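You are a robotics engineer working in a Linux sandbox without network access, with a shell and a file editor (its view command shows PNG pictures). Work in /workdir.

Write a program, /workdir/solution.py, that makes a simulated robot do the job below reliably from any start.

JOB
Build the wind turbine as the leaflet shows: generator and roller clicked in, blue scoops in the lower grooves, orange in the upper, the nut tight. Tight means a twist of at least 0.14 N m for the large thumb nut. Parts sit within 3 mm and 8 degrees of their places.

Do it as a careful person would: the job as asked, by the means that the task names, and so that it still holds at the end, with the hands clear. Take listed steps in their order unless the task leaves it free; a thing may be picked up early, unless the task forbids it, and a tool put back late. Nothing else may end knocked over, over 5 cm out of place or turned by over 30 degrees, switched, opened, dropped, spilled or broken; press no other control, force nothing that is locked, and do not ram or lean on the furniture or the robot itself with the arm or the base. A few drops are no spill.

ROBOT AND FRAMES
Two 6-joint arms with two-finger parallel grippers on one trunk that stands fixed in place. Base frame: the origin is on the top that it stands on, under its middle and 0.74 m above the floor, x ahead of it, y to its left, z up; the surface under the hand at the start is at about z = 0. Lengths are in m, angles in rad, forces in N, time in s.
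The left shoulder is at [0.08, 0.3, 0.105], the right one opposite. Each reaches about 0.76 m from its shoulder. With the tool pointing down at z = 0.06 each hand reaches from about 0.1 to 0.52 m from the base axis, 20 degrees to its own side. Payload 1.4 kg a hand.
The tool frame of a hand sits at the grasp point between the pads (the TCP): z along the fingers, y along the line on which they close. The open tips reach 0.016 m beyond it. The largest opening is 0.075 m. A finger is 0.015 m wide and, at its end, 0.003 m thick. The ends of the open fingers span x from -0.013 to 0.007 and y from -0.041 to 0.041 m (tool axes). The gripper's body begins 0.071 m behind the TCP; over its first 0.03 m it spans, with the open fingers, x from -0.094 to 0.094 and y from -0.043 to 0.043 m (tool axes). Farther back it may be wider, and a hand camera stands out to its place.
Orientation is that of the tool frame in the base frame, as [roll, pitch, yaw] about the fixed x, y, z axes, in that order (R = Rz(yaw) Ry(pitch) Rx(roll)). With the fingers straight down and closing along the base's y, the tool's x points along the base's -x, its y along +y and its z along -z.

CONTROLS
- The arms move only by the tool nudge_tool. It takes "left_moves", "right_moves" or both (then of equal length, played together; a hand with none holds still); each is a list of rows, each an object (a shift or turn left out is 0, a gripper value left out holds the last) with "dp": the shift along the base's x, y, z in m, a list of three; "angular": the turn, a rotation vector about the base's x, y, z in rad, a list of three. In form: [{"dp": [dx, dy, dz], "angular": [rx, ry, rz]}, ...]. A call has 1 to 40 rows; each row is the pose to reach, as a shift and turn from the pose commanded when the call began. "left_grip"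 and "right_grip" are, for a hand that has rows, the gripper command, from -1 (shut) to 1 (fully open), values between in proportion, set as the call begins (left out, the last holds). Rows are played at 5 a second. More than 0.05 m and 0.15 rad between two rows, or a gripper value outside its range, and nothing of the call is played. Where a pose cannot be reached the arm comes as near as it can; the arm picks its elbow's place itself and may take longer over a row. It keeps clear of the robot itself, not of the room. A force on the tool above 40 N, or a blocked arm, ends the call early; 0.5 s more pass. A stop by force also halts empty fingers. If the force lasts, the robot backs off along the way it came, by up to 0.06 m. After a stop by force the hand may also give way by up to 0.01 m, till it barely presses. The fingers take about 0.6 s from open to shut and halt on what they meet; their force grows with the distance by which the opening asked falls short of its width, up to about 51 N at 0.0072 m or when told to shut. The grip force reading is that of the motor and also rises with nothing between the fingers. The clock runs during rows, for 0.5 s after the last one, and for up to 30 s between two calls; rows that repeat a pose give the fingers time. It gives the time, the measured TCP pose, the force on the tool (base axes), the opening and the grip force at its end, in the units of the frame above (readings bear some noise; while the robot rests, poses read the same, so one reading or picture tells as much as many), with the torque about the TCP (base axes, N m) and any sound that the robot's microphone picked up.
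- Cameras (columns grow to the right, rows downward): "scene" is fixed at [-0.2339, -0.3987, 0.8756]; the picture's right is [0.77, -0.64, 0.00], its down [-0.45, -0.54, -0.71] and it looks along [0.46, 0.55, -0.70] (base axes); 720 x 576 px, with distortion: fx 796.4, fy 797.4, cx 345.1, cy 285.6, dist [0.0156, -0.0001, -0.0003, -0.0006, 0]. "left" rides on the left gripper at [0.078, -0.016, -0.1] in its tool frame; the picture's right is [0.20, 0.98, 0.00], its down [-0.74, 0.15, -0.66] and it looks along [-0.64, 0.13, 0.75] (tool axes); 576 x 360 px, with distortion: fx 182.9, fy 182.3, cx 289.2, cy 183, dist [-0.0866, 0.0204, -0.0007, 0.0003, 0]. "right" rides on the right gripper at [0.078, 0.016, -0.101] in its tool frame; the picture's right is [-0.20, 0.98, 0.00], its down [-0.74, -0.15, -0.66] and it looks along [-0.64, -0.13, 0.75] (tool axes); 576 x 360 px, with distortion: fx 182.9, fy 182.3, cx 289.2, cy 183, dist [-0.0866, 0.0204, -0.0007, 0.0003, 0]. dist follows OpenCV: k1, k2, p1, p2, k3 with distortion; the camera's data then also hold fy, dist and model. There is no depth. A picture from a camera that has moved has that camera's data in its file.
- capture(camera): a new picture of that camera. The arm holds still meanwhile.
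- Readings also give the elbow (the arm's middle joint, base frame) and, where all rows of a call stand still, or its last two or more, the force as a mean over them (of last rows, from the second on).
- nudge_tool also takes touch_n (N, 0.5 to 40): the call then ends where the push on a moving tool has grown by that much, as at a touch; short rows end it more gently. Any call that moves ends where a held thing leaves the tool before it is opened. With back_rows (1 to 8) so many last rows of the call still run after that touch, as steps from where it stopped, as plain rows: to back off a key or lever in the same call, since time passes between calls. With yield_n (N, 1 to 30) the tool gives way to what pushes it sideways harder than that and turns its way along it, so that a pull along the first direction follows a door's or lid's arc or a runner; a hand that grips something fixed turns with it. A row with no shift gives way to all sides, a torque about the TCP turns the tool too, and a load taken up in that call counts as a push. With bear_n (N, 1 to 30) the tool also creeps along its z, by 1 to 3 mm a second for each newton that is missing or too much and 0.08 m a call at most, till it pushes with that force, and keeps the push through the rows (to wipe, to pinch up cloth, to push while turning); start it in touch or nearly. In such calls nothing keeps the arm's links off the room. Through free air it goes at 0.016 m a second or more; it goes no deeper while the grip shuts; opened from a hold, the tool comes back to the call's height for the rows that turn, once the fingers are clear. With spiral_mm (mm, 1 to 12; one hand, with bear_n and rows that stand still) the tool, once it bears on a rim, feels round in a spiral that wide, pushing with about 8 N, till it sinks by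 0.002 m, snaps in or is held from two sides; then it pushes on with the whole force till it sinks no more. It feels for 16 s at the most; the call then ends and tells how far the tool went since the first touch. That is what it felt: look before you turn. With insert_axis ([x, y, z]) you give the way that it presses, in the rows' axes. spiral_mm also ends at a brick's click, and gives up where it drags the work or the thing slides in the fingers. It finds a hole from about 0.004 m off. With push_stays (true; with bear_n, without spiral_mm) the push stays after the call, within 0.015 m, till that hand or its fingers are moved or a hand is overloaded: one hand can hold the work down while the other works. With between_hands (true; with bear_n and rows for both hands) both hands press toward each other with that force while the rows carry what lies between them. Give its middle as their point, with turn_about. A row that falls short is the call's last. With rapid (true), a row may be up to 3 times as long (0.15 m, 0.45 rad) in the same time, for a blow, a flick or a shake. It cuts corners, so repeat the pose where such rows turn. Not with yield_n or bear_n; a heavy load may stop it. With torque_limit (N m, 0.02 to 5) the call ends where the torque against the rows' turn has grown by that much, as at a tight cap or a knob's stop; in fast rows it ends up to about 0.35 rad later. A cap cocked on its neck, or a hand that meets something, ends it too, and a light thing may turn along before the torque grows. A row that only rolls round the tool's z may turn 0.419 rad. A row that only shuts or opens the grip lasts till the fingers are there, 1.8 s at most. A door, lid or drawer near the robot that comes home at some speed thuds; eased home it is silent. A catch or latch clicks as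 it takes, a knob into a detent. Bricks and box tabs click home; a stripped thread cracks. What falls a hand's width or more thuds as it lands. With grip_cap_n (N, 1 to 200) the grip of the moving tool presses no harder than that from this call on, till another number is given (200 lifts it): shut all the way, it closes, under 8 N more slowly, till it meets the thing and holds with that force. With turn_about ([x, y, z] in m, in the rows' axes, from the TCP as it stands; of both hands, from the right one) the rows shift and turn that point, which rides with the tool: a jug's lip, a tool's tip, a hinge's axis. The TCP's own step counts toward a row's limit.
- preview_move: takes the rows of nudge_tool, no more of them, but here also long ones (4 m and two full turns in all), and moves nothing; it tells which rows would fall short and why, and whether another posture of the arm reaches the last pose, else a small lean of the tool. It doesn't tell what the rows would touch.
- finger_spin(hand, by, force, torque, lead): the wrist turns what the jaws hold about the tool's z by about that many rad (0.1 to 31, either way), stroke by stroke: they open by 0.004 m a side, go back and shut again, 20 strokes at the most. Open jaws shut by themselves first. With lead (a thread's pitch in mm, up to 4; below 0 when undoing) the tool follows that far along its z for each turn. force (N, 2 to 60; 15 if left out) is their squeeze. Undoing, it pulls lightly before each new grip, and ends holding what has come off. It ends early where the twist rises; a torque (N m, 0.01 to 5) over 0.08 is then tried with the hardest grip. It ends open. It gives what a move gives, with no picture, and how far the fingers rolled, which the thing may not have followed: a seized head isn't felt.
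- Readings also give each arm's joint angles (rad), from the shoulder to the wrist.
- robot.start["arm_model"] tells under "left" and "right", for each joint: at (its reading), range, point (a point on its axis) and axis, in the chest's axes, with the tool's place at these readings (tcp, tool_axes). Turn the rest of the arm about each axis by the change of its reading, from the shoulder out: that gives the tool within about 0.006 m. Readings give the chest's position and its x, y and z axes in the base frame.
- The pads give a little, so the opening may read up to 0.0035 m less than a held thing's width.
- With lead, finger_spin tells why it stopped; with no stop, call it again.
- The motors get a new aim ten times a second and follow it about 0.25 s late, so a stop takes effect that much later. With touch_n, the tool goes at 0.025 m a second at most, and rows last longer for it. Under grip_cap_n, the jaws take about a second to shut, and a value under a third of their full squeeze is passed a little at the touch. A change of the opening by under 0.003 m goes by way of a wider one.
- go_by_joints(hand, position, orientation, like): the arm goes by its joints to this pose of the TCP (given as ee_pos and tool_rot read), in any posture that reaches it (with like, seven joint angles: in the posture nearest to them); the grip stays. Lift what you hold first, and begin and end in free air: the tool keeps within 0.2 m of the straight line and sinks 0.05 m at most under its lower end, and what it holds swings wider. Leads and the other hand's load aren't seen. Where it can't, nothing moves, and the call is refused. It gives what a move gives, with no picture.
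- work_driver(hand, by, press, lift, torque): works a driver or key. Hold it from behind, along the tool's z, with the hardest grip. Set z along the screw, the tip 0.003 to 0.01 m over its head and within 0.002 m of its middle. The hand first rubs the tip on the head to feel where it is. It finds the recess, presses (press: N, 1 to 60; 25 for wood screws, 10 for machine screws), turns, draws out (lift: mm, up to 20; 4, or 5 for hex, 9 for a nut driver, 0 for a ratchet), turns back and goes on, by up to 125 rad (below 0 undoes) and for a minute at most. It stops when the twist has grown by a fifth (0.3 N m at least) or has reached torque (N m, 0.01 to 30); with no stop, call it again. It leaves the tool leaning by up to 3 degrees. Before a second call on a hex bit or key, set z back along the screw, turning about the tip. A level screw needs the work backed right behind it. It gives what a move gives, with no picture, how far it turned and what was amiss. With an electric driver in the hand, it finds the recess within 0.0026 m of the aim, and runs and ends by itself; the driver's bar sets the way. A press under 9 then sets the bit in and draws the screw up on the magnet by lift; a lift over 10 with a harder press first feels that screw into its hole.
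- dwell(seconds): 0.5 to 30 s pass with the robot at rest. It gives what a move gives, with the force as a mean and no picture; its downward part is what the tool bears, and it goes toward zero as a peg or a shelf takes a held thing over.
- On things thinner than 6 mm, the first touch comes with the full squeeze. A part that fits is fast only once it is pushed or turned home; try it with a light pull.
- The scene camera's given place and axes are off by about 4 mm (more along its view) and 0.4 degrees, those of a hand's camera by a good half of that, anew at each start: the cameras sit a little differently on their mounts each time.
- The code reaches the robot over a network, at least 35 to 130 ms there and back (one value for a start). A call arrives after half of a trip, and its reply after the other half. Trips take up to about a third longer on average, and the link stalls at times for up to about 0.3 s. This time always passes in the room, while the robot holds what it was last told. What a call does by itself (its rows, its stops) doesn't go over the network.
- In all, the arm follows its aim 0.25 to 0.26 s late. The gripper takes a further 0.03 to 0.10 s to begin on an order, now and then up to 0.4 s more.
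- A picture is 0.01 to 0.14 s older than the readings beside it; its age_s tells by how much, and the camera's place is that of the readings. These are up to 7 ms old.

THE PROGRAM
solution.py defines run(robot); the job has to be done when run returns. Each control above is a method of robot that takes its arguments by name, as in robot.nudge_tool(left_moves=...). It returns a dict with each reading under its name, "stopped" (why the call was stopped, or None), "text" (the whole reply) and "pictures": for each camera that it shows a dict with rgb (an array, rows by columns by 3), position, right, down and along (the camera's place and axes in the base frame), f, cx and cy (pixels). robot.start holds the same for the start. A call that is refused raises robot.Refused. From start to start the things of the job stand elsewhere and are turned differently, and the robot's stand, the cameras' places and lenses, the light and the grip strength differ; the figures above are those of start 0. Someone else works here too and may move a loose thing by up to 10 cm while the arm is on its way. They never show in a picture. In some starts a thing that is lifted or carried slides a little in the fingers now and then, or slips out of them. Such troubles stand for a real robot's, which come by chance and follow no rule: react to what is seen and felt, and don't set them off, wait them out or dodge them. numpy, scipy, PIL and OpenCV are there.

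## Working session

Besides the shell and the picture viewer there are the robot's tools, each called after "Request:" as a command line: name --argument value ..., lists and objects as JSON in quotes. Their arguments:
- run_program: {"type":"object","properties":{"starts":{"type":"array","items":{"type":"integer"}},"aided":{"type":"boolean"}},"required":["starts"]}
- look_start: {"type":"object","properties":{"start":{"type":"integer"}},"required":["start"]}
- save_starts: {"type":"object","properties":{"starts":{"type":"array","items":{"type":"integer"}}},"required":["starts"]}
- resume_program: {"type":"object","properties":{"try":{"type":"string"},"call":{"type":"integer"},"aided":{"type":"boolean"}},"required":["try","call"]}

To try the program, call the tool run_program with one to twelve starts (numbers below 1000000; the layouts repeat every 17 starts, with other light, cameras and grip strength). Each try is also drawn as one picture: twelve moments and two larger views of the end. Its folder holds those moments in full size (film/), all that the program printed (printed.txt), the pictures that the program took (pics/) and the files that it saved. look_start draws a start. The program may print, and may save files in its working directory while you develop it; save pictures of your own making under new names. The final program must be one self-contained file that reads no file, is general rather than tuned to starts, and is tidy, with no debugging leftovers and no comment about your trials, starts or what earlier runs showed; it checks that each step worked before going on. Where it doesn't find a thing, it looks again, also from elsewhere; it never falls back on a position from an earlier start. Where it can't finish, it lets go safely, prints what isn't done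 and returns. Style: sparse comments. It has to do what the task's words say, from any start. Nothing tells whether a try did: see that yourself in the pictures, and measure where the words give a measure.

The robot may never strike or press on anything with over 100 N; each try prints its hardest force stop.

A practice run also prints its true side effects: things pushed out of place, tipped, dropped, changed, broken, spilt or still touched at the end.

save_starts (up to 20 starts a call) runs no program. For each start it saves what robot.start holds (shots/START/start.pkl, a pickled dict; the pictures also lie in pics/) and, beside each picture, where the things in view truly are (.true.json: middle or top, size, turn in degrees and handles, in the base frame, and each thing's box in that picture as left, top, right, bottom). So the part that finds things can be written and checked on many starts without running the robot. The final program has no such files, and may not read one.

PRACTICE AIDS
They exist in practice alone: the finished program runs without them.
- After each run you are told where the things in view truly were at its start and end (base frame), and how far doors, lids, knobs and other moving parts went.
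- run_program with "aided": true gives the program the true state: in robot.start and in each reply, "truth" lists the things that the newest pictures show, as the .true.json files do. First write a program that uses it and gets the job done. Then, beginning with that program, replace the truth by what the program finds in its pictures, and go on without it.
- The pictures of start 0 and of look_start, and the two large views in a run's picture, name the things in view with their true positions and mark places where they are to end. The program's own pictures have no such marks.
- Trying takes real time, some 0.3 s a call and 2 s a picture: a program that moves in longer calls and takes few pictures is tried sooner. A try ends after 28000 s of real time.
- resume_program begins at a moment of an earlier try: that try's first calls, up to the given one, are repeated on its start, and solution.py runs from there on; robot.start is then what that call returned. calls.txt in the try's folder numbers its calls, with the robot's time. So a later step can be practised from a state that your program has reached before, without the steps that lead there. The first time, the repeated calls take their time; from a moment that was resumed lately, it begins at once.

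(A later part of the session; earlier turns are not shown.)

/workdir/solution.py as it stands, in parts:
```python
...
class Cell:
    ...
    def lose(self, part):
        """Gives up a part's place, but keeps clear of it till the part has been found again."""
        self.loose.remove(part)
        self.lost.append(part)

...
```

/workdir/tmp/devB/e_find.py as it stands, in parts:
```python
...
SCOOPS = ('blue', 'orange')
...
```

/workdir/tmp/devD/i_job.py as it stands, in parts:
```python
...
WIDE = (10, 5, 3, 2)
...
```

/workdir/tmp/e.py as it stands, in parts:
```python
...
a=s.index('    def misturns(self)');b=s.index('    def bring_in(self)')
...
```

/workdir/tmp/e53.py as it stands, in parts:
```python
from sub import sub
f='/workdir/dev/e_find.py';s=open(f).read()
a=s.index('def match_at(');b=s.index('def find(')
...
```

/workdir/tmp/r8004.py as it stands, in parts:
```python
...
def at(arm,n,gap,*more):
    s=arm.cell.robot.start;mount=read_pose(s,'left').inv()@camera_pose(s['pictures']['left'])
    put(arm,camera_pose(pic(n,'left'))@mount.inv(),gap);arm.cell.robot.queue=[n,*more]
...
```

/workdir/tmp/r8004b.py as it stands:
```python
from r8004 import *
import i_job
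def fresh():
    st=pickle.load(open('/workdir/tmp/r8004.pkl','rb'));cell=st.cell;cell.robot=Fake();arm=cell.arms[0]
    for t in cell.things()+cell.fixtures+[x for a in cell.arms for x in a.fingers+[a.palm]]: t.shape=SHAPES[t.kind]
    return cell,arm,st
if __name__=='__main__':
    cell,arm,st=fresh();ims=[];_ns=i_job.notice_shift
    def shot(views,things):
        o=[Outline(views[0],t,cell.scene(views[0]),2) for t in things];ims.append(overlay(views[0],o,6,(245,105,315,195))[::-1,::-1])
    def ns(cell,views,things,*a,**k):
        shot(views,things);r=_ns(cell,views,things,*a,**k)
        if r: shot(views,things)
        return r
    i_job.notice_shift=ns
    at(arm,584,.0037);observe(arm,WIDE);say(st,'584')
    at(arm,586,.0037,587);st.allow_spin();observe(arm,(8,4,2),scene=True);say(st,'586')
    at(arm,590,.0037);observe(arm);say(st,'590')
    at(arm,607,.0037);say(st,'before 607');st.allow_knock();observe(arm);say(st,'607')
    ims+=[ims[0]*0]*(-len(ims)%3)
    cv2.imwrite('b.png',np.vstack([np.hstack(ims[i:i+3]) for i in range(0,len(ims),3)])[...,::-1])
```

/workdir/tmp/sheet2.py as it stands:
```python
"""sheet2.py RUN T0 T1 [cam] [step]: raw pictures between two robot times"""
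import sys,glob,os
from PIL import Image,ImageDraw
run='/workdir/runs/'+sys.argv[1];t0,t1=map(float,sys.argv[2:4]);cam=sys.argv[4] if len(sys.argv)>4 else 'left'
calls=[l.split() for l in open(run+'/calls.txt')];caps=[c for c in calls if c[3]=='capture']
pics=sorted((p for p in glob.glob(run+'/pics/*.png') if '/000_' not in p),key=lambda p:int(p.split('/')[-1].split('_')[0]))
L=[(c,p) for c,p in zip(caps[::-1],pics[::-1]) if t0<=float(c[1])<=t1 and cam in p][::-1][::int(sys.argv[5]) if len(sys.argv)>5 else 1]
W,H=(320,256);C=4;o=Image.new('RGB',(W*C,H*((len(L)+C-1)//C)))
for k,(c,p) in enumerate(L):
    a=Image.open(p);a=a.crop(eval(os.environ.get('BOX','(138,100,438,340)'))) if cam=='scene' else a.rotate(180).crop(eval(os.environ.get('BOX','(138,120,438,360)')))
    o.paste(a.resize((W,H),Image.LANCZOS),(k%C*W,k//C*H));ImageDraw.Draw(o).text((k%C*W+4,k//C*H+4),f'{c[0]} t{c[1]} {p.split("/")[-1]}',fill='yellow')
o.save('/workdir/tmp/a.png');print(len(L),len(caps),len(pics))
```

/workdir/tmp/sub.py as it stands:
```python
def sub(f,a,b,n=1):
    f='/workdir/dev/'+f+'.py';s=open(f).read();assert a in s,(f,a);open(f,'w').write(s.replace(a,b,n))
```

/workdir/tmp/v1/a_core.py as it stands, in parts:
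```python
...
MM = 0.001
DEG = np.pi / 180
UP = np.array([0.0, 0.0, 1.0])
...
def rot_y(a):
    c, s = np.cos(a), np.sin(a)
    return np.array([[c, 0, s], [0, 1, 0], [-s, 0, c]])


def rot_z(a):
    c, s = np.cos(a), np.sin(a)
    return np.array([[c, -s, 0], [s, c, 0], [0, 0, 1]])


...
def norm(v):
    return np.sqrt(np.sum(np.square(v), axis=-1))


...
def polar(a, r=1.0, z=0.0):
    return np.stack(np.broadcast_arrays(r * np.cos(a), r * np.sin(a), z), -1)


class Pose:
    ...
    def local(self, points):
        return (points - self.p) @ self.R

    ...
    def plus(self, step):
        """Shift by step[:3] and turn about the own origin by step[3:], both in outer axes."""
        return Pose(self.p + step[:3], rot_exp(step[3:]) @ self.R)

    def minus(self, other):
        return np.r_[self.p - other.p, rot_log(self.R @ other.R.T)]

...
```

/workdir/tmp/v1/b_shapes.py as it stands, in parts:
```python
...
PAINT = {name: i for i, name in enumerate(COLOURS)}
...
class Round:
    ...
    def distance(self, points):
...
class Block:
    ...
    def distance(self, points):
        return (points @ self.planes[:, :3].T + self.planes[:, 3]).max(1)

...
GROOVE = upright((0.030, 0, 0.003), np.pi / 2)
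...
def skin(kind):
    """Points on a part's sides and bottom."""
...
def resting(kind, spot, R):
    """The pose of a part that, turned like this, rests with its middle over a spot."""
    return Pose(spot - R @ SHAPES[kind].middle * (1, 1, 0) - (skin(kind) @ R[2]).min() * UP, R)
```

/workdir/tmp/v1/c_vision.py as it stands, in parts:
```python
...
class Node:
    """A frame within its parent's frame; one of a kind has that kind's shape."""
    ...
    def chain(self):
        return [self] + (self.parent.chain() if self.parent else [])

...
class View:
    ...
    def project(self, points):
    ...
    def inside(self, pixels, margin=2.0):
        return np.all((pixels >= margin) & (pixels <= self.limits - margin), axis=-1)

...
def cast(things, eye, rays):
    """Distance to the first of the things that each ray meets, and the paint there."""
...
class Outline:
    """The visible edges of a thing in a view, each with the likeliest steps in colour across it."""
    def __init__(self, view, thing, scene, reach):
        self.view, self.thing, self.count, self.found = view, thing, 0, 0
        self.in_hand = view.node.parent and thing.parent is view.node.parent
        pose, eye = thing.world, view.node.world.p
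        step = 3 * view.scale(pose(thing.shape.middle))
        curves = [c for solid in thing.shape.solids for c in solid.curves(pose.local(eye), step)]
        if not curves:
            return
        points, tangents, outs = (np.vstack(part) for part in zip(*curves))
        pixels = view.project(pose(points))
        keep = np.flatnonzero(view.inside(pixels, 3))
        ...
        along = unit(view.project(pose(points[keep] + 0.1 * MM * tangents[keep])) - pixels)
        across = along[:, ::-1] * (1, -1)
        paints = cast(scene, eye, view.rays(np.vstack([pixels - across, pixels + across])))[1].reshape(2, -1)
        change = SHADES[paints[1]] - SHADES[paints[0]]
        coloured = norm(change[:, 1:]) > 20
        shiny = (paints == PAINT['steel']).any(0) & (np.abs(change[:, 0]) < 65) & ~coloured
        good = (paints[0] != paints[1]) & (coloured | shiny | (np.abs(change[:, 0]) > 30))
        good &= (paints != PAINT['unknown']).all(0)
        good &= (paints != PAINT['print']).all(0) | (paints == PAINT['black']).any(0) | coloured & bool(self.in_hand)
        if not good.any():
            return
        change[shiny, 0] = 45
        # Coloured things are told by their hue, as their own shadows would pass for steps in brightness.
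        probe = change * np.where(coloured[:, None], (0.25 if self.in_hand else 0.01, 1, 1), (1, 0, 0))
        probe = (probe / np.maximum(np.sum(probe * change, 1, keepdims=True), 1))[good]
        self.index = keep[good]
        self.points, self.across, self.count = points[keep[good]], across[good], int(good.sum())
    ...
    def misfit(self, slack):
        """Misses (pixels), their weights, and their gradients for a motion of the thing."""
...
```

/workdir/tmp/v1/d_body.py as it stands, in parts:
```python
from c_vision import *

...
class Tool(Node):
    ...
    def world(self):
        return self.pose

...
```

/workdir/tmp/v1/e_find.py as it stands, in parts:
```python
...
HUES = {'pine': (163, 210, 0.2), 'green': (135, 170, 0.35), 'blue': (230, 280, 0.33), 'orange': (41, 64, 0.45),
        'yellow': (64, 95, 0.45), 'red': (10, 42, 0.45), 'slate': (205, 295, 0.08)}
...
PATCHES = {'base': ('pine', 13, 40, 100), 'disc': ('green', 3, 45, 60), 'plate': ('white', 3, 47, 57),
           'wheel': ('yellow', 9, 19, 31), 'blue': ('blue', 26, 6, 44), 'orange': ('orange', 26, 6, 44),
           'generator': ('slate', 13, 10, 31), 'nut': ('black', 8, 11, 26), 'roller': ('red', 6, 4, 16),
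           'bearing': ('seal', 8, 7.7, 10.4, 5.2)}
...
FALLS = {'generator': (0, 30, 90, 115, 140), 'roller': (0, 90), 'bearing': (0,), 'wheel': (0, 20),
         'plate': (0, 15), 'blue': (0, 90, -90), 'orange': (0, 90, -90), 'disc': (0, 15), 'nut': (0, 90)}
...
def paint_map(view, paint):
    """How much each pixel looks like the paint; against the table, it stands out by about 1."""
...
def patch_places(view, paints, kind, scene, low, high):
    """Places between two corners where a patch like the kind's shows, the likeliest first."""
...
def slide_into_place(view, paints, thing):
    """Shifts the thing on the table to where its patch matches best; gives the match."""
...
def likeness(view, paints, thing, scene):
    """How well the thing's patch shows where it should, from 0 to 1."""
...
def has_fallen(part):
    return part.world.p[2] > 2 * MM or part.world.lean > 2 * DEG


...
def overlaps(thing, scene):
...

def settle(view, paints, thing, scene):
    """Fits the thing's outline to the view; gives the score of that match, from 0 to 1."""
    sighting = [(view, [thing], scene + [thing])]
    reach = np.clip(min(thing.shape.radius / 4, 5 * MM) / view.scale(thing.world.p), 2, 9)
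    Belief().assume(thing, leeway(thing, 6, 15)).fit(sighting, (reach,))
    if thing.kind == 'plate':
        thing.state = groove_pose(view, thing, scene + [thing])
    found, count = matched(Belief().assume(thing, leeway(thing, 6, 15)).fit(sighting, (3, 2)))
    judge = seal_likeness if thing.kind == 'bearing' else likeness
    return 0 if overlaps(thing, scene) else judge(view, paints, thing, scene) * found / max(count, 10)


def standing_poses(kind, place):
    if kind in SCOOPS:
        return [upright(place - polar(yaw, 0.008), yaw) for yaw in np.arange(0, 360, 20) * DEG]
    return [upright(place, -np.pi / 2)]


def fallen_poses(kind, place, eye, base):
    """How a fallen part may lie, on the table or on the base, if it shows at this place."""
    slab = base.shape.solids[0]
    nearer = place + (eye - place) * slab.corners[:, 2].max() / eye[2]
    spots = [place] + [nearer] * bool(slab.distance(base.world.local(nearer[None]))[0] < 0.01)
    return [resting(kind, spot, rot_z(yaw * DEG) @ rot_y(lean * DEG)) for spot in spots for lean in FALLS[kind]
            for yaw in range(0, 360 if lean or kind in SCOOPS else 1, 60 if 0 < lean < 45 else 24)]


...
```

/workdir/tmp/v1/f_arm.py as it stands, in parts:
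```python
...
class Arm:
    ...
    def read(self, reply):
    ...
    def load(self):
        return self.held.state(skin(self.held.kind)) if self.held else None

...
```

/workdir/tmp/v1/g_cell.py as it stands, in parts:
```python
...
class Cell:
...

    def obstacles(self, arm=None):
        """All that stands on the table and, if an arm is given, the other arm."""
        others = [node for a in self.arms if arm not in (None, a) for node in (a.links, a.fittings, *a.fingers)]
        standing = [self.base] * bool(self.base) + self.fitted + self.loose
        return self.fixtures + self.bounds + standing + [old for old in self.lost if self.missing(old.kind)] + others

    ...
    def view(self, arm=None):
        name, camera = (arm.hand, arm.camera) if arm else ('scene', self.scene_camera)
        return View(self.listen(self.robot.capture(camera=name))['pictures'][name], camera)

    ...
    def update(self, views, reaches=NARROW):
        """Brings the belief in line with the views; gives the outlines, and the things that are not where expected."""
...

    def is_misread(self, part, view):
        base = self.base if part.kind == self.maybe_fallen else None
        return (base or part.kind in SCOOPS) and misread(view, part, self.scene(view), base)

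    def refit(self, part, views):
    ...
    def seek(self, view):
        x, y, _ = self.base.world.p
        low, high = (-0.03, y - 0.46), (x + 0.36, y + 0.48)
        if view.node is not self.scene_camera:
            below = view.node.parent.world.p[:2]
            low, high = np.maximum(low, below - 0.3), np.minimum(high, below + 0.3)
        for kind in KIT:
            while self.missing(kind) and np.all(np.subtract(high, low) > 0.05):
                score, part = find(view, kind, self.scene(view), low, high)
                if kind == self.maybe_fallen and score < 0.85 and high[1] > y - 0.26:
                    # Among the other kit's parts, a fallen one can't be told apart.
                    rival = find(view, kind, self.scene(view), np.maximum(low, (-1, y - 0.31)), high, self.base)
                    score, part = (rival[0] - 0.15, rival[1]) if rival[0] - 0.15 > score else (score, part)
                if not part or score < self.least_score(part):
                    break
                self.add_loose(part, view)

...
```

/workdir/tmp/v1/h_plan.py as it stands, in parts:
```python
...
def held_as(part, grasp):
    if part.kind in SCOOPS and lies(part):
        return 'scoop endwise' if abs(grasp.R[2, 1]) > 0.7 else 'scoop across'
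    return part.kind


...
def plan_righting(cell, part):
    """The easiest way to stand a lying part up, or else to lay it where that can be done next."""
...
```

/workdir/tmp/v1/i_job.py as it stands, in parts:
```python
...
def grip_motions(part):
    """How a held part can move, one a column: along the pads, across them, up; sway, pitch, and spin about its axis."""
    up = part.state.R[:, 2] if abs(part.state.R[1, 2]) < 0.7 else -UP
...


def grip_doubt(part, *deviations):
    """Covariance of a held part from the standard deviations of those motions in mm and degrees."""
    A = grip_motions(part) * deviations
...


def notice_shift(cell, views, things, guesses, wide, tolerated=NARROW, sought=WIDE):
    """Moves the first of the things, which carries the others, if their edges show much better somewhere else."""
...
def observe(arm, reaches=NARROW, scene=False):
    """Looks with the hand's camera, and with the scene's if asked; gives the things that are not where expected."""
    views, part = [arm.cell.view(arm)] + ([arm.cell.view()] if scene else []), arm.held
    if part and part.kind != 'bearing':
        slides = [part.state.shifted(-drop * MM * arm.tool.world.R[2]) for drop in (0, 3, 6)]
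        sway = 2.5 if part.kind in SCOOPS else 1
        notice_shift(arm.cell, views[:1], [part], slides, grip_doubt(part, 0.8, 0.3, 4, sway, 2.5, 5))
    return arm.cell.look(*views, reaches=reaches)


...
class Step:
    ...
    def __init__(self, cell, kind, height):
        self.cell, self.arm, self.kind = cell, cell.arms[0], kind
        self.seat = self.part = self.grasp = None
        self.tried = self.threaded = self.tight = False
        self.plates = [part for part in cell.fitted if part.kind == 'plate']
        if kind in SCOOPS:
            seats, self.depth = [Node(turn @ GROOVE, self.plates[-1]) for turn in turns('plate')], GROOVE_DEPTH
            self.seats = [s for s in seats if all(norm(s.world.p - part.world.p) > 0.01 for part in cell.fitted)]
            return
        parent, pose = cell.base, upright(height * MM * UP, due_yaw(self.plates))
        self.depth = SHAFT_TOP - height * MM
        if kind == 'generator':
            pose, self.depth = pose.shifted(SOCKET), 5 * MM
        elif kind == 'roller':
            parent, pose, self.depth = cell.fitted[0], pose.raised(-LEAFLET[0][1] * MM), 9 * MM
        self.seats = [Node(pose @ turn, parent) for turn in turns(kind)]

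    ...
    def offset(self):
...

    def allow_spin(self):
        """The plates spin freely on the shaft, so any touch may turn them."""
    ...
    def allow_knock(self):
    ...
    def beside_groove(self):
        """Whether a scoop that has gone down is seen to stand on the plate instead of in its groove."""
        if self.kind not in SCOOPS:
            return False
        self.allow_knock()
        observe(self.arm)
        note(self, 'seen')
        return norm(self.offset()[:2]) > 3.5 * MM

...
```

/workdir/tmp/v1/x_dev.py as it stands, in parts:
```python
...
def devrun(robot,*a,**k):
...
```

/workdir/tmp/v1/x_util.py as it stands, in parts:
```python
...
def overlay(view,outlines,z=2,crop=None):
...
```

```bash
cd /workdir/tmp; cat > r8004c.py <<'EOF'
import sys,os;os.environ['OPENBLAS_NUM_THREADS']='1';sys.path.insert(0,os.environ.get('DEV','/workdir/dev'))
import i_job
from r8004b import *
rng=np.random.default_rng(0)
for k in range(10):
    cell,arm,st=fresh();slid=[];i_job.debug=lambda *a:slid.append((stage,)+a[2:4])
    st.part.state=st.part.state.plus(grip_motions(st.part)@(rng.normal(size=6)*(1.2,.5,1.3,1.5,1.3,5)*.6))
    stage=584;at(arm,584,.0037);observe(arm,WIDE)
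    stage=586;at(arm,586,.0037,587);st.allow_spin();observe(arm,(8,4,2),scene=True)
    stage=590;at(arm,590,.0037);observe(arm);a=np.r_[st.offset()*1e3,st.part.world.lean/DEG].round(1)
    stage=607;at(arm,607,.0037);st.allow_knock();observe(arm);print(a,np.r_[st.offset()*1e3,st.part.world.lean/DEG].round(1),slid)
EOF
python3 r8004c.py > c0.txt & DEV=/workdir/tmp/v1 python3 r8004c.py; wait; echo old; cat c0.txt; python3 - <<'EOF'
import pickle,numpy as np
np.set_printoptions(precision=1,suppress=True,linewidth=200)
res=pickle.load(open('/workdir/tmp/v1.res','rb'));O=np.array([r['off'] for r in res.values() if 'off' in r])
print('z',np.sort(O[:,2])[-12:],'lean',np.sort(O[:,3])[-12:],'xy',np.sort(np.hypot(*O[:,:2].T))[-12:])
EOF
```

```text
[ 0.3  1.2 11.6  0.5] [-4.7 -0.2  7.2  6.6] [(607, 0.74, 0.95)]
[ 0.5  1.3 11.4  0.5] [-4.7  0.2  7.2  6.2] []
[ 0.3  1.2 11.6  0.5] [-4.9  0.1  7.4  6.1] []
[ 0.5  1.3 11.5  0.5] [-4.7  0.2  7.3  6.2] []
[ 0.5  1.2 11.5  0.5] [-4.7  0.2  7.3  6.2] []
[ 0.3  1.2 11.6  0.5] [-4.9  0.2  7.4  6.2] []
[ 0.3  1.2 11.6  0.5] [-4.9  0.1  7.5  6.2] []
[ 0.5  1.2 11.5  0.4] [-4.7  0.2  7.3  6.2] []
[ 0.5  1.3 11.4  0.5] [-4.7  0.2  7.3  6.2] []
[ 0.3  1.2 11.7  0.5] [-4.3 -0.1  6.9  6.4] [(607, 0.72, 0.97)]
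old
[ 0.3  1.2 11.7  0.5] [-2.7 -1.   3.5  3.4] [(607, 0.68, 0.94)]
[ 0.5  1.3 11.5  0.6] [-0.9 -0.6 -0.9  0.8] [(607, 0.68, 0.92)]
[ 0.2  1.2 11.7  0.6] [-5.   0.2  7.6  6.1] []
[5.3 0.8 5.5 6.3] [-0.4 -0.1 -1.2  0.6] [(590, 0.7, 1.0), (607, 0.76, 1.0)]
[ 0.5  1.2 11.5  0.6] [-4.8  0.3  7.4  6.1] []
[ 0.2  1.2 11.8  0.5] [-4.8  0.   7.6  5.8] [(607, 0.68, 0.95)]
[ 0.2  1.2 11.8  0.6] [-5.   0.2  7.7  6.1] []
[ 0.4  1.2 11.6  0.5] [-4.8  0.3  7.5  6.2] []
[ 0.5  1.2 11.6  0.5] [-4.7  0.3  7.4  6.1] []
[ 0.2  1.2 11.8  0.6] [-5.   0.2  7.7  6.1] []
z [0.6 0.6 0.6 0.6 0.6 0.7 0.7 0.7 0.8 0.8 1.  1.1] lean [1.2 1.2 1.2 1.3 1.3 1.5 1.5 1.7 1.7 2.4 2.8 5.1] xy [1.5 1.5 1.6 1.6 1.6 1.6 1.7 1.7 1.8 1.9 1.9 2.6]
```

```bash
cd /workdir; cat tmp/sub.py; sed -n 150,260p dev/b_shapes.py
```

```text
def sub(f,a,b,n=1):
    f='/workdir/dev/'+f+'.py';s=open(f).read();assert a in s,(f,a);open(f,'w').write(s.replace(a,b,n))
    def __init__(self, *solids):
        self.solids = solids
        corners = np.vstack([s.corners for s in solids])
        self.middle = (corners.min(0) + corners.max(0)) / 2
        self.size = norm(corners.max(0) - self.middle)
        self.radius, self.height = corners[:, 0].max(), corners[:, 2].max()


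def finger_shape(side):
    tip = [(x, y, z) for x, z in ((-4.8, 14.4), (7, 14)) for y in (-0.25, 2.3)]
    waist = [(x, y, -15) for x in (-29.5, 7.2) for y in (0.25, 7.45)]
    root = [(x, y, z) for z in (-52, -72) for x in (-58, 7) for y in (2, 24)]
    return Shape(Block('finger', np.multiply(tip + waist, (1, side, 1)), ((0, 4), (3, 7), (0, 2), (2, 3))),
                 Block('unknown', np.multiply(waist + root, (1, side, 1))))


def grooves(paint, radius, top, edges, bore):
    return [Round(paint, radius, 3, top, edges, bore, polar(a, 30), a + np.pi / 2) for a in THIRDS]


BOX_EDGES = [(i, i + bit) for i in range(8) for bit in (1, 2, 4) if not i & bit]
THIRDS = np.arange(3) * 2 * np.pi / 3
EASEL = ((205, 0), (205, 8), (370, 260), (420, 260), (420, 0))
SHAPES = {
    'base': Shape(box('pine', (-54.3, 84.3), (-49.4, 49.4), (1.2, 15.2), BOX_EDGES), Round('pine', 8, 15.2, 37),
                  Round('steel', 3.95, 37, 195, 'S'), Round('steel', 3, 195, 198),
                  Round('pine', 17, 15.2, 21, '', 14.5, (35, 0)), Round('red', 2.4, 15.2, 27, 'S', at=(69.5, -34)),
                  box('unknown', (-73, 103), (-11, 11), (0, 3))),
    'generator': Shape(Round('slate', 13.6, 2, 23.1, 'TBS'), Round('black', 13.5, 0, 2),
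                       Round('slate', 13.1, -0.02, 1, 'B'), Round('brass', 3.4, 23.1, 24.5, 'TB'),
                       Round('steel', 1.2, 24.5, 35)),
    'roller': Shape(Round('red', 6.7, 1, 11.8, 'TBS'), Round('hole', 1.7, 2, 11.85, 'T')),
    'bearing': Shape(Round('steel', 11, 0, 8), Round('black', 9.1, 1, 8.05, 'Tt', 6.3), Round('black', 4.3, 1, 8.05)),
    'wheel': Shape(Round('black', 27.9, 0.7, 8.7, 'TBS'), Round('yellow', 25.1, 1, 8.9, 'T'),
                   Round('yellow', 9, 1, 12.9), Round('hole', 4, 1, 12.95, 'T')),
    'plate': Shape(Round('white', 52, 1.3, 2.9, 'TB'), Round('white', 9, 0, 56, 'TS'), Round('hole', 4, 1, 56.05, 'T'),
                   *grooves('white', 20.5, 8.8, '', 13.5), *grooves('groove', 18.8, 8.85, 'Tt', 15.2)),
    'blue': Shape(Round('blue', 17.9, 0.9, 52, 'TBtbSE', 16.1, facing=0)),
    'orange': Shape(Round('orange', 17.9, 0.9, 52, 'TBtbSE', 16.1, facing=0)),
    'disc': Shape(Round('green', 52, 1.4, 2.4, 'TB'), Round('green', 9, 0, 14, 'TS'),
                  Round('hole', 3.9, 1, 14.05, 'T')),
    'nut': Shape(Round('black', 14.5, 3, 15, 'TBS'), Round('black', 8, 0, 3), Round('void', 4.2, 1, 15.05, 'T')),
    # The surroundings, in the frame of the turbine's base.
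    'leaflets': Shape(*(Block('print', [(x, *yz) for x in xs for yz in EASEL]) for xs in ((-245, 245), (440, 900)))),
    'wall': Shape(box('unknown', (-600, -490), (-600, 600), (0, 900))),
    'other kit': Shape(Clutter((345, 900), (-125, 190), (0, 56))),
    # The robot.
    'finger+': finger_shape(1),
    'finger-': finger_shape(-1),
    'palm': Shape(box('unknown', (-94, 8), (-45, 45), (-95, -64)), Round('unknown', 30, -220, -95, at=(-44, 0))),
    'trunk': Shape(Round('unknown', 53, 0, 30), Round('unknown', 42, 30, 60),
                   Balls(np.linspace((0, 0, 0.08), (-0.16, 0, 0.54), 20), np.full(20, 0.03)),
                   Balls(np.array([(-0.16, 0, 0.6), (-0.115, 0, 0.68)]), np.array([0.04, 0.06])),
                   *(Round('unknown', 45, 0, 80, at=(60, y)) for y in (-300, 300)),
                   *(box('unknown', (20, 100), (y - 103, y + 103), (0, 22)) for y in (-300, 300))),
    'trunk margin': Shape(Round('unknown', 61, 0, 42),
                          *(Balls(np.linspace((0.06, y - 0.075, 0.02), (0.06, y + 0.075, 0.02), 7), np.full(7, 0.055))
                            for y in (-0.3, 0.3))),
}
SCOOPS = ('blue', 'orange')
ROUND = ('generator', 'roller', 'bearing', 'wheel', 'disc', 'nut')
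GROOVE = upright((0.030, 0, 0.003), np.pi / 2)
GROOVE_DEPTH = 0.006


@functools.lru_cache(maxsize=None)
def skin(kind):
    """Points on a part's sides and bottom."""
    body = SHAPES[kind].solids[0]
    rings = [(solid, solid.radius, z) for solid in SHAPES[kind].solids[:2]
             for z in np.linspace(solid.z0, solid.z1, int((solid.z1 - solid.z0) / 0.01) + 2)]
    rings += [(body, radius, body.z0) for radius in np.arange(0.02, body.radius - 5 * MM, 0.01)]
    return np.vstack([polar(solid.arc(0.01), radius, z) for solid, radius, z in rings])


def resting(kind, spot, R):
    """The pose of a part that, turned like this, rests with its middle over a spot."""
    return Pose(spot - R @ SHAPES[kind].middle * (1, 1, 0) - (skin(kind) @ R[2]).min() * UP, R)
```

```bash
cd /workdir; cat > tmp/p6.py <<'EOF'
from sub import sub
old="good &= (paints != PAINT['print']).all(0) | (paints == PAINT['black']).any(0)"
sub('c_vision',old,old+" | coloured & self.in_hand")
sub('c_vision',"self.in_hand = view.node.parent and thing.parent is view.node.parent","self.in_hand = bool(thing.parent) and thing.parent is view.node.parent")
sub('i_job','''    """Looks with the hand's camera, and with the scene's if asked; gives the things that are not where expected."""
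    views, part = [arm.cell.view(arm)] + ([arm.cell.view()] if scene else []), arm.held
''','''    """Looks with the hand's camera and, if asked or after a slide, the scene's; gives what is not where expected."""
    views, part = [arm.cell.view(arm)], arm.held
''')
sub('i_job','''        notice_shift(arm.cell, views[:1], [part], slides, grip_doubt(part, 0.8, 0.3, 4, sway, 2.5, 5))
    return''','''        scene |= notice_shift(arm.cell, views, [part], slides, grip_doubt(part, 0.8, 0.3, 4, sway, 2.5, 5))
    if scene:
        views.append(arm.cell.view())
    return''')
sub('i_job','''        """Whether a scoop that has gone down is seen to stand on the plate instead of in its groove."""''','''        """Whether a scoop that has gone down is seen to stand on the plate or the rim instead of in its groove."""''')
sub('i_job',"return norm(self.offset()[:2]) > 3.5 * MM","return max(norm(self.offset()[:2]), self.offset()[2]) > 3.5 * MM")

sub('e_find','''def settle(view''','''def floats(thing, scene):
    """Whether a part would lie high over the table with nothing under its middle."""
    if not has_fallen(thing):
        return False
    points = thing.world(skin(thing.kind))
    foot = np.array([[*points[:, :2].mean(0), points[:, 2].min()]])
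    gap = min(other.shape.solids[0].distance(other.world.local(foot))[0] for other in scene)
    return foot[0, 2] > 0.025 and gap > 0.012


def settle(view''')
sub('e_find','''    return 0 if overlaps(thing, scene) else judge(view, paints, thing, scene) * found / max(count, 10)''','''    if overlaps(thing, scene) or floats(thing, scene):
        return 0
    return judge(view, paints, thing, scene) * found / max(count, 10)''')
s=open('/workdir/dev/e_find.py').read();a=s.index('def fallen_poses')
s=s[:a]+'''def fallen_poses(kind, place, eye, shelves):
    """How a fallen part may lie, on the table or on one of these things, if it shows at this place."""
    spots = [place]
    for shelf in shelves:
        slab = shelf.shape.solids[0]
        nearer = place + (eye - place) * shelf.world(slab.corners)[:, 2].max() / eye[2]
        if slab.distance(shelf.world.local(nearer[None]))[0] < 0.015:
            spots.append(nearer)
    return [resting(kind, spot, rot_z(yaw * DEG) @ rot_y(lean * DEG)) for spot in spots for lean in FALLS[kind]
            for yaw in range(0, 360 if lean or kind in SCOOPS else 1, 60 if 0 < lean < 45 else 24)]


def match_at(view, paints, kind, place, scene, shelves=()):
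    """The best match (score, thing) for a thing that stands near a place or, if shelves are given, has fallen there."""
    poses = fallen_poses(kind, place, view.node.world.p, shelves) if shelves else standing_poses(kind, place)
    tries = [Node(pose, None, kind) for pose in poses]
    if PATCHES[kind][0] in HUES:
        tries = sorted(tries, key=lambda thing: -slide_into_place(view, paints, thing))[:max(3, len(tries) // 6)]
    return max(((settle(view, paints, thing, scene), thing) for thing in tries), key=lambda match: match[0])


def misread(view, part, scene, shelves):
    """Whether a part of the scene matches the view clearly better when it is turned another way."""
    paints, scene = paint_map(view, PATCHES[part.kind][0]), [thing for thing in scene if thing is not part]
    own = settle(view, paints, Node(part.world, None, part.kind), scene)
    middle, eye = part.world(skin(part.kind).mean(0)), view.node.world.p
    place = middle + (middle - eye) * max(middle[2] - 0.03, 0) / (eye - middle)[2]
    score, other = match_at(view, paints, part.kind, place * (1, 1, 0), scene, shelves)
    return score > max(own + 0.2, 0.75) and norm(other.world.minus(part.world)[3:]) > 10 * DEG


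def find(view, kind, scene, low, high, shelves=()):
    """The best match (score, thing) for a thing between two corners that is not yet in the scene."""
    paints, best = paint_map(view, PATCHES[kind][0]), (0.0, None)
    turbine = [thing for thing in scene if thing.kind in PATCHES and thing.chain()[-1] in shelves]
    covering = [thing for thing in scene if thing.kind == kind or thing not in turbine]
    for place in itertools.islice(patch_places(view, paints, kind, covering, low, high), 3 if shelves else 8):
        best = max(best, match_at(view, paints, kind, place, scene, shelves), key=lambda match: match[0])
        if best[0] > 0.85:
            break
    return best
'''
open('/workdir/dev/e_find.py','w').write(s)
sub('g_cell','''    def is_misread(self, part, view):
        base = self.base if part.kind == self.maybe_fallen else None
        return (base or part.kind in SCOOPS) and misread(view, part, self.scene(view), base)
''','''    def shelves(self, kind):
        """What a part of this kind may have fallen onto besides the table; none if it can't have fallen."""
        tiers = [part for part in self.fitted if part.kind in ('plate', 'disc')]
        return [self.base] + tiers[-1:] if kind == self.maybe_fallen else []

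    def is_misread(self, part, view):
        shelves = self.shelves(part.kind)
        return (shelves or part.kind in SCOOPS) and misread(view, part, self.scene(view), shelves)
''')
sub('g_cell','''                score, part = find(view, kind, self.scene(view), low, high)
                if kind == self.maybe_fallen and score''','''                scene, shelves = self.scene(view), self.shelves(kind)
                score, part = find(view, kind, scene, low, high)
                if shelves and score''')
sub('g_cell',"rival = find(view, kind, self.scene(view), np.maximum(low, (-1, y - 0.31)), high, self.base)","rival = find(view, kind, scene, np.maximum(low, (-1, y - 0.31)), high, shelves)")
EOF
PYTHONPATH=tmp python3 tmp/p6.py; cd tmp; cat > r8004d.py <<'EOF'
import os;os.environ['OPENBLAS_NUM_THREADS']='1'
from r8004b import *
cell,arm,st=fresh()
at(arm,584,.0037);observe(arm,WIDE)
at(arm,586,.0037,587);st.allow_spin();observe(arm,(8,4,2),scene=True)
arm.held=None;cell.maybe_fallen='orange';st.allow_spin()
for n,m in ((611,612),(614,615),(620,621)):
    at(arm,n,.010,m);views=[cell.view(arm),cell.view()];cell.update(views)
    for v in views:
        t0=time.time();cell.seek(v);c=[p for p in cell.loose if p.kind=='orange']
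        print(n,v.node is cell.scene_camera,[(p.world((.009,0,.026))*1e3,round(p.world.lean/DEG),round(settle(v,paint_map(v,'orange'),Node(p.world,None,'orange'),[t for t in cell.scene(v) if t is not p]),2)) for p in c],round(time.time()-t0,1))
        if c and n==614 and v is views[0]:
            r=cell.robot;cell.robot=None;pickle.dump((cell,579),open('/workdir/runs/084_start8004/state_x.pkl','wb'));cell.robot=r
            t0=time.time();plan=plan_righting(cell,c[0]);print('plan',plan.cost,plan.arm.hand,held_as(c[0],plan.grasp),(c[0].world@plan.grasp).R[:,2],plan.spot.p,plan.spot.lean/DEG,time.time()-t0)
        for p in c: cell.loose.remove(p)
EOF
python3 r8004d.py
```

```text
611 False [] 3.9
611 True [(array([416.66, 247.47,   9.55]), 88, np.float64(0.76))] 3.3
614 False [] 4.3
614 True [(array([415.85, 247.78,  10.01]), 88, 0.0)] 3.8
620 False [(array([340.07, 142.9 , 125.18]), 87, np.float64(0.78))] 3.3
620 True [(array([416.78, 248.92,   9.4 ]), 89, np.float64(0.83))] 3.5
```

```bash
cd /workdir/tmp; cat > r8004e.py <<'EOF'
import os;os.environ['OPENBLAS_NUM_THREADS']='1'
from r8004b import *
import e_find
cell,arm,st=fresh()
at(arm,584,.0037);observe(arm,WIDE)
at(arm,586,.0037,587);st.allow_spin();observe(arm,(8,4,2),scene=True)
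arm.held=None;cell.maybe_fallen='orange';st.allow_spin()
_s=e_find.settle;L=[];ims=[]
def settle(view,paints,thing,scene):
    s=_s(view,paints,thing,scene);o=Outline(view,thing,scene+[thing],2)
    if o.count:o.misfit(1)
    L.append((likeness(view,paints,thing,scene)*o.found/max(o.count,10)+1e-3*o.found,s,thing,o,overlaps(thing,scene),floats(thing,scene)));return s
e_find.settle=settle
for n,m in ((611,612),(614,615),(620,621)):
    at(arm,n,.010,m);views=[cell.view(arm),cell.view()];cell.update(views)
    for v in views:
        L.clear();cell.seek(v);cell.loose=[p for p in cell.loose if p.kind!='orange']
        for high in (0,1):
            c=[x for x in L if (x[2].world.p[2]>.06)==high]
            if not c: print(n,high,'none');continue
            _,s,t,o,ov,fl=max(c,key=lambda x:x[0]);print(n,v.node is cell.scene_camera,len(c),round(s,2),o.found,o.count,ov,fl,t.world((.009,0,.026))*1e3,t.world.R[2])
            u=v.project(t.world(t.shape.middle));z=2 if n==620 and v is views[0] else 4
            ims.append(cv2.getRectSubPix(np.ascontiguousarray(overlay(v,[o],z)),(320,320),tuple(map(float,u*z))))
ims+=[0*ims[0]]*(-len(ims)%4);cv2.imwrite('/workdir/tmp/b.png',np.vstack([np.hstack(ims[i:i+4]) for i in range(0,len(ims),4)])[...,::-1])
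EOF
python3 r8004e.py
```

```text
611 False 55 0.31 31 52 False False [432.4  189.92   7.58] [-0.99  0.03 -0.12]
611 False 5 0 41 53 True False [285.96 151.19 147.64] [-0.11 -0.08  0.99]
611 True 45 0.8 26 29 False False [416.66 247.47   9.55] [-0.98  0.18  0.03]
611 True 15 0 16 16 True False [288.2  145.81 141.27] [-0.01  0.01  1.  ]
614 False 59 0.47 35 52 False False [423.88 194.23  14.68] [-0.99 -0.01  0.13]
614 False 1 0 45 47 True False [290.13 156.48 139.6 ] [-0.01 -0.01  1.  ]
614 True 44 0.84 28 32 False False [415.85 247.78  10.01] [-0.97  0.25  0.04]
614 True 16 0 17 17 True False [287.9  153.83 141.2 ] [-0.03 -0.03  1.  ]
620 False 24 0.18 31 64 False False [452.61  55.19   8.38] [-0.98 -0.2   0.01]
620 False 25 0.8 68 71 False False [336.27 145.72 128.08] [-1.   -0.08 -0.03]
620 True 42 0.8 24 27 False False [416.78 248.92   9.4 ] [-0.97  0.24  0.02]
620 True 15 0 16 16 True False [287.98 153.92 141.26] [-0.03 -0.03  1.  ]
```

View /workdir/tmp/b.png

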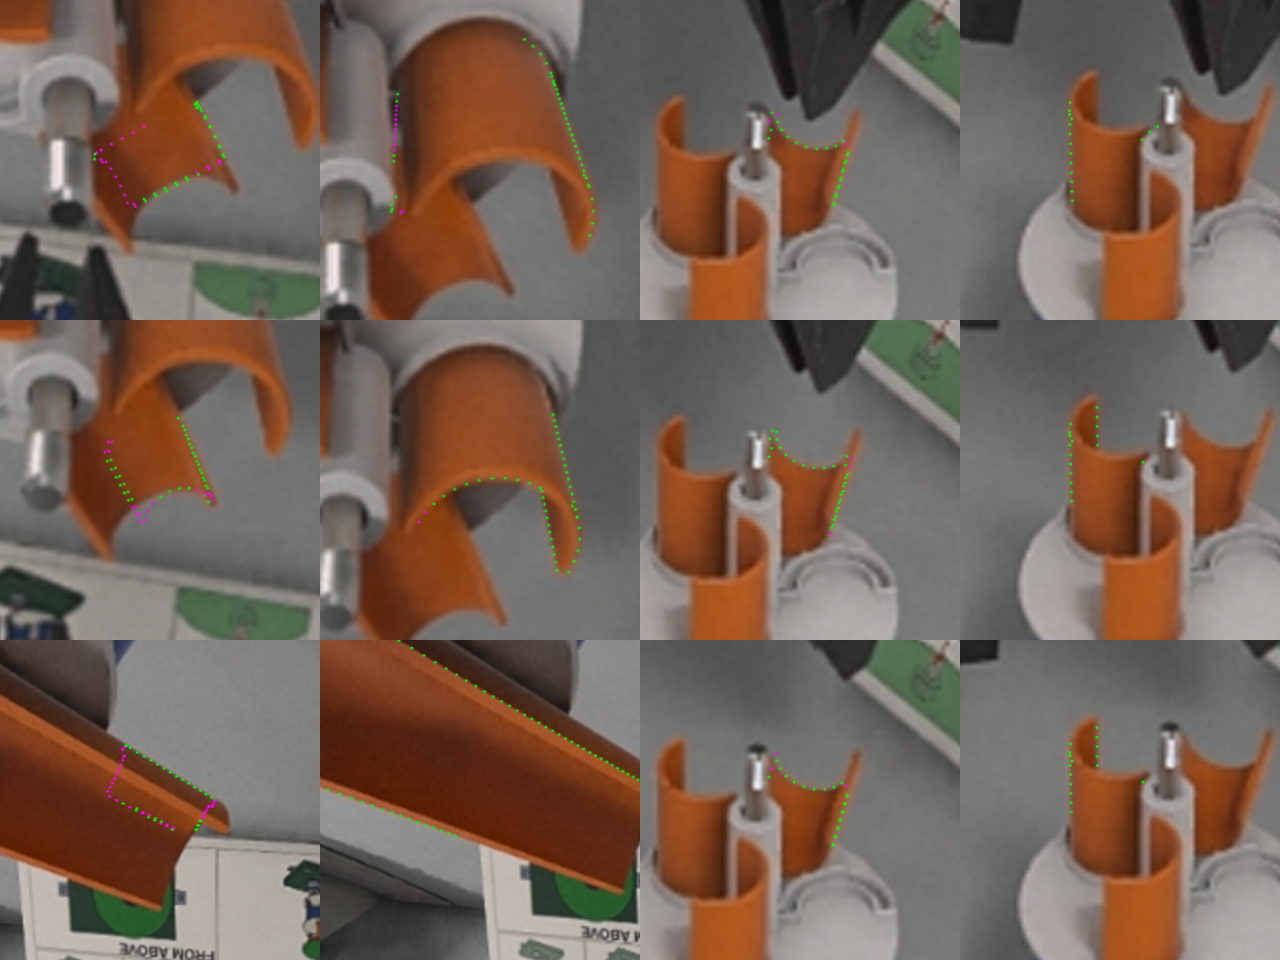

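```bash
cd /workdir; cp dev_084/e_find.py dev_084/g_cell.py dev/; cat > tmp/p7.py <<'EOF'
from sub import sub
open('/workdir/dev/e_find.py','a').write('''

def find_on(plate, view, kind, scene):
    """The best match (score, thing) for a scoop that lies on a fitted plate."""
    paints, eye, floor = paint_map(view, kind), view.node.world.p, plate.world(GROOVE.p * UP)
    pixels = np.stack(np.meshgrid(*(np.arange(0.5, limit, 2) for limit in view.limits)), -1)
    rays = view.rays(pixels)
    hidden = cast(scene, eye, rays)[0] * np.maximum(-rays[:, 2], 0.01) < (eye - floor)[2] - 0.01
    open_paints = np.where(cv2.resize(np.uint8(hidden).reshape(pixels.shape[:2]), paints.shape[::-1]), 0.5, paints)
    tries = [Node(resting(kind, spot, rot_z(yaw * DEG) @ rot_y(lean * DEG) @ rot_z(roll * DEG)), None, kind)
             for spot in floor + polar(np.arange(9) * 40 * DEG, 0.038, MM) for yaw in range(0, 180, 20)
             for lean in (90, -90) for roll in (0, 45, -45) if view.inside(view.project(spot))]
    tries.sort(key=lambda thing: -slide_into_place(view, open_paints, thing))

    def borne(thing):
        return norm(thing.world(skin(kind).mean(0)) - floor) < plate.shape.radius + 6 * MM

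    likely = itertools.islice((thing for thing in tries if borne(thing) and not overlaps(thing, scene)), 25)
    matches = [(settle(view, paints, thing, scene) * borne(thing), thing) for thing in likely]
    return max(matches, key=lambda match: match[0], default=(0.0, None))
''')
sub('g_cell','''                score, part = find(view, kind, self.scene(view), low, high)
                if kind == self.maybe_fallen and score < 0.85 and high[1] > y - 0.26:
                    # Among the other kit's parts, a fallen one can't be told apart.
                    rival = find(view, kind, self.scene(view), np.maximum(low, (-1, y - 0.31)), high, self.base)
                    score, part = (rival[0] - 0.15, rival[1]) if rival[0] - 0.15 > score else (score, part)
''','''                scene = self.scene(view)
                score, part = find(view, kind, scene, low, high)
                if kind == self.maybe_fallen and score < 0.85 and high[1] > y - 0.26:
                    # Among the other kit's parts, a fallen one can't be told apart.
                    rivals = [(0.15, *find(view, kind, scene, np.maximum(low, (-1, y - 0.31)), high, self.base))]
                    if kind in SCOOPS:
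                        rivals.append((0.1, *find_on(self.plates()[-1], view, kind, scene)))
                    for handicap, match, rival in rivals:
                        if match - handicap > score:
                            score, part = match - handicap, rival
''')
sub('g_cell','''    def obstacles(self, arm=None):''','''    def plates(self):
        return [part for part in self.fitted if part.kind == 'plate']

    def obstacles(self, arm=None):''')
sub('i_job',"self.plates = [part for part in cell.fitted if part.kind == 'plate']","self.plates = cell.plates()")
EOF
PYTHONPATH=tmp python3 tmp/p7.py; cd tmp; python3 r8004d.py; diff ../dev_084/i_job.py ../dev/i_job.py; diff ../dev_084/c_vision.py ../dev/c_vision.py
```

```text
611 False [(array([334.25, 149.09, 130.02]), 96, np.float64(0.86))] 3.6
611 True [(array([336.06, 153.06, 124.98]), 95, np.float64(0.86))] 3.7
614 False [(array([335.61, 147.97, 128.41]), 93, np.float64(0.89))] 4.8
plan 13.057865294006568 left scoop across [ 0.33  0.26 -0.91] [0.45 0.23 0.02] 90.0 4.208756685256958
614 True [(array([335.69, 153.04, 125.27]), 95, np.float64(0.8))] 3.6
620 False [(array([327.12, 145.75, 130.37]), 95, np.float64(0.7))] 3.0
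620 True [(array([336.43, 153.43, 124.49]), 95, np.float64(0.9))] 3.5
43,44c43,44
<     """Looks with the hand's camera, and with the scene's if asked; gives the things that are not where expected."""
<     views, part = [arm.cell.view(arm)] + ([arm.cell.view()] if scene else []), arm.held
---
>     """Looks with the hand's camera and, if asked or after a slide, the scene's; gives what is not where expected."""
>     views, part = [arm.cell.view(arm)], arm.held
48c48,50
<         notice_shift(arm.cell, views[:1], [part], slides, grip_doubt(part, 0.8, 0.3, 4, sway, 2.5, 5))
---
>         scene |= notice_shift(arm.cell, views, [part], slides, grip_doubt(part, 0.8, 0.3, 4, sway, 2.5, 5))
>     if scene:
>         views.append(arm.cell.view())
203c205
<         self.plates = [part for part in cell.fitted if part.kind == 'plate']
---
>         self.plates = cell.plates()
265c267
<         """Whether a scoop that has gone down is seen to stand on the plate instead of in its groove."""
---
>         """Whether a scoop that has gone down is seen to stand on the plate or the rim instead of in its groove."""
271c273
<         return norm(self.offset()[:2]) > 3.5 * MM
---
>         return max(norm(self.offset()[:2]), self.offset()[2]) > 3.5 * MM
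112c112
<         self.in_hand = view.node.parent and thing.parent is view.node.parent
---
>         self.in_hand = bool(thing.parent) and thing.parent is view.node.parent
134c134
<         good &= (paints != PAINT['print']).all(0) | (paints == PAINT['black']).any(0)
---
>         good &= (paints != PAINT['print']).all(0) | (paints == PAINT['black']).any(0) | coloured & self.in_hand
```

```bash
cd /workdir; cat > stub_8004.py <<'EOF'
import sys
sys.path.insert(0, '/workdir/dev')
from x_dev import *
def hook(cell):
    cell.true_shaft = np.array([.295, .125, 0]); cell.clicks = 2; cell.arms[1].parked = True; cell.arms[0].surveys = 3
    for p in [p for p in cell.loose if p.kind == 'orange']: cell.lose(p)
def run(robot):
    devrun(robot, state='084_start8004/state_x', upto=14, at=577, hook=hook)
EOF
cp stub_8004.py solution.py
```

```text
(no output)
```

Request:
resume_program --try "084_start8004" --call 577 --aided true

```text
start 8004: the program ran to its end; ended at 1259 s after 345 calls; force stops 0; side effects: none; picture: runs/088_start8004/film.png
truly, at the start (base frame, m): ball bearing middle [0.418, -0.199, 0.004], turned -91.0 degrees; drive wheel middle [0.239, 0.244, 0.007], turned 17.0 degrees; rotor plate middle [0.413, 0.257, 0.028], turned -92.0 degrees; blue scoop middle [0.076, -0.03, 0.026], turned -94.0 degrees; blue scoop middle [0.131, -0.001, 0.026], turned -60.0 degrees; blue scoop middle [0.232, -0.066, 0.026], turned -56.0 degrees; rotor plate middle [0.421, 0.119, 0.028], turned -90.0 degrees; orange scoop middle [0.336, -0.106, 0.026], turned -120.0 degrees; orange scoop middle [0.222, 0.05, 0.026], turned -149.0 degrees; orange scoop middle [0.204, 0.128, 0.026], turned 99.0 degrees; rotor disc middle [0.222, 0.364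, 0.007], turned 26.0 degrees; generator middle [0.07, 0.077, 0.018], turned -138.0 degrees; drive roller middle [0.155, 0.212, 0.006], turned 68.0 degrees; large thumb nut middle [0.434, -0.077, 0.008], turned 84.0 degrees; solar battery middle [0.421, -0.268, 0.011], turned 90.0 degrees; axle keeper middle [0.345, -0.31, 0.005], turned -90.0 degrees
truly, at the end (base frame, m): rotor plate middle [0.295, 0.125, 0.142], turned -152.0 degrees; blue scoop middle [0.306, 0.095, 0.087], turned -88.0 degrees; blue scoop middle [0.264, 0.13, 0.087], turned 152.0 degrees; rotor plate middle [0.295, 0.125, 0.086], turned -88.0 degrees; orange scoop middle [0.325, 0.118, 0.143], turned 151.0 degrees; orange scoop middle [0.273, 0.103, 0.143], turned -152.0 degrees; orange scoop middle [0.287, 0.156, 0.143], turned 88.0 degrees; rotor disc middle [0.295, 0.125, 0.177], turned -55.0 degrees; generator middle [0.295, 0.09, 0.034], turned 174.0 degrees; large thumb nut middle [0.295, 0.125, 0.192], turned 125.0 degrees; buggy chassis middle [0.405, -0.56, 0.028], turned -90.0 degrees; roof panel middle [0.435, -0.738, 0.014], turned -90.0 degrees; wheel axle middle [0.235, -0.28, 0.022], turned -90.0 degrees; buggy leaflet middle [0.594, -0.56, 0.133], turned -90.0 degrees; twin cell holder middle [0.44, -0.36, 0.009], turned -90.0 degrees
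Trying again: a pose is out of reach.
slid plate 0.52 0.74 [-0.   0.  -0.   0.  -0.1 -4.3]
real 515 clicks 2
tries odn
```

```bash
cd /workdir; cp tmp/built_084.py solution.py; grep -v "sink\|twist\|stroke" runs/088_start8004/v.txt | cut -c1-170 | head -70; python3 tmp/sheet2.py 088_start8004 660 900 left 2
```

```text
  [579] found orange [314. 135. 140.] (-2.5 -2.2 4.1 -112 tilt 94/95.3)
plan orange 12.9 left [355. 167.] tilt 60 arc -8 spot [450. 231.  18.]
  [584 t682.3] every row is in reach
Trying again: a pose is out of reach.
plan orange 12.9 left [357. 168.] tilt 60 arc -2 spot [450. 231.  18.]
  [590 t693.8] every row is in reach
closed [-0.12 -0.35 -0.17] gap 34.3
  [601 t706.8] look (417, 503) 0.9s ODD orange(-1.1 -1.7 0 1.5)
  [615] found orange [401. 243.  20.] (-1.4 -0.9 1.7 -93.2 tilt 90/90.8)
plan orange 1.8 left [452. 234.] tilt 41 arc -8 spot [339. 276.  -1.]
  [621 t734.7] every row is in reach
closed [-0.16  0.9  -0.09] gap 34.5
plan orange 7.0 left [340. 273.] tilt 30 arc 1 spot [399. 330.   0.]
  [654 t783.8] every row is in reach
  [657 t788.3] look (215, 265) 0.6s ODD plate(-1 -1.5 -0.7 0.3)
closed [-0.37 -1.35 -0.11] gap 3.9
  [664 t795.7] look (222, 270) 0.7s ODD plate(-1 -1.5 -0.8 0.3)
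  [679 t813.6] look (319, 362) 0.5s ODD plate(-0.5 -2.1 -1.7 -0.9 tilt 0/0.8) plate(-1.1 -1.5 -0.8 0.2)
plan orange 2.7 left [399. 330.] tilt 30 arc -46 spot None
  [684 t823.1] every row is in reach
closed [ 0.27 -0.21 -0.41] gap 3.7
  [701 t848.1] look (373, 448) 0.9s ODD plate(-0.4 -2.2 -1.7 -1.5 tilt 0/0.9)
[701] orange lined off 0.1 0.4 11.8 | err -0.2 0.5 0.2 | foot 128 tilt 179 (0.7) | F 4.7 -3.1 2.9
[719] orange entered off 2 -1.2 -1 | err 0.5 0.1 -0.6 | foot 116 tilt 179 (1.2) | F -6 2.8 -3
  [720 t863.0] look (260, 313) 0.6s ODD plate(-0.9 -1.7 -0.8 -0.7 tilt 1/0.4)
[720] orange seen off 0.5 -0.4 -0.6 | err -0.2 0.4 -0.3 | foot 116 tilt 179 (0.4) | F -6 2.8 -3
[721] orange trued off -0.4 0.1 0.6 | err 0.5 0.2 -0 | foot 117 tilt 179 (0.3) | F 3.3 -0.3 0.6
[722] orange trued off -0.5 -0.9 0 | err -0.1 -0.3 -0.6 | foot 116 tilt 180 (0.3) | F -0.4 1.4 -1.8
slid plate 0.52 0.74 [-0.   0.  -0.   0.  -0.1 -4.3]
let go orange False [ 0.21  0.5   0.32 -0.43  0.27  3.83]
askew 3 1.5
[727] done orange est 25.5 -15.7 116.7 lean 0 0.2 | err -0.2 -0.7 -0.3 | z 117 169 yaw 151.0 tilt 180
SAVED s12 at call 727 t870.5
plan disc 2.9 left [220. 362.] tilt 22 arc 132 spot None
  [732 t884.6] every row is in reach
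closed [ 0.01 -0.35  0.17] gap 18.2
[747] disc lined off -0.2 1 34.9 | err -0.2 -0.1 -0 | foot 204 tilt 1 (0.4) | F 2.4 -1.9 3.1
[763] disc entered off 0.7 0.1 18.5 | err -0.3 0.1 -0.5 | foot 188 tilt 1 (0.4) | F 4.7 -3.2 3.6
[770] disc lowered off -0.1 0.1 -0.4 | err -0 0.1 -0.3 | foot 169 tilt 1 (0.2) | F 3.9 -3.5 3.7
let go disc False [ 0.09 -0.02 -0.82  0.46  0.06 -0.  ]
[774] done disc est -0 -0.1 169.2 lean -0.5 -0.1 | err -0.1 -0.1 -0.8 | z 170 184 yaw -55.0 tilt 0
SAVED s13 at call 774 t928.1
plan nut 2.1 left [434. -78.] tilt 25 arc 48 spot None
  [779 t934.8] every row is in reach
closed [-0.6  -0.5  -0.95] gap 28.8
[797] nut lined off 0.2 -0.6 20.2 | err 0.2 0.4 0.8 | foot 204 tilt 0 (0.2) | F 3.6 -2.7 5
[813] nut entered off 0.6 0.1 8.2 | err 0.5 0.2 -0.3 | foot 192 tilt 0 (0.4) | F -4 3.2 -2.5
  [908 t1239.4] stopped in row 14 (left hand): the torque grew by the amount asked; the commanded pose is now the measured one
let go nut False [-0.02 -0.06  0.83 -0.28 -0.06  0.  ]
[921] done nut est -0 0 184.8 lean 0.3 0.1 | err -0 0 0.4 | z 185 200 yaw 125.0 tilt 0
SAVED s14 at call 921 t1253.5
real 515 clicks 2
14 196 60
```

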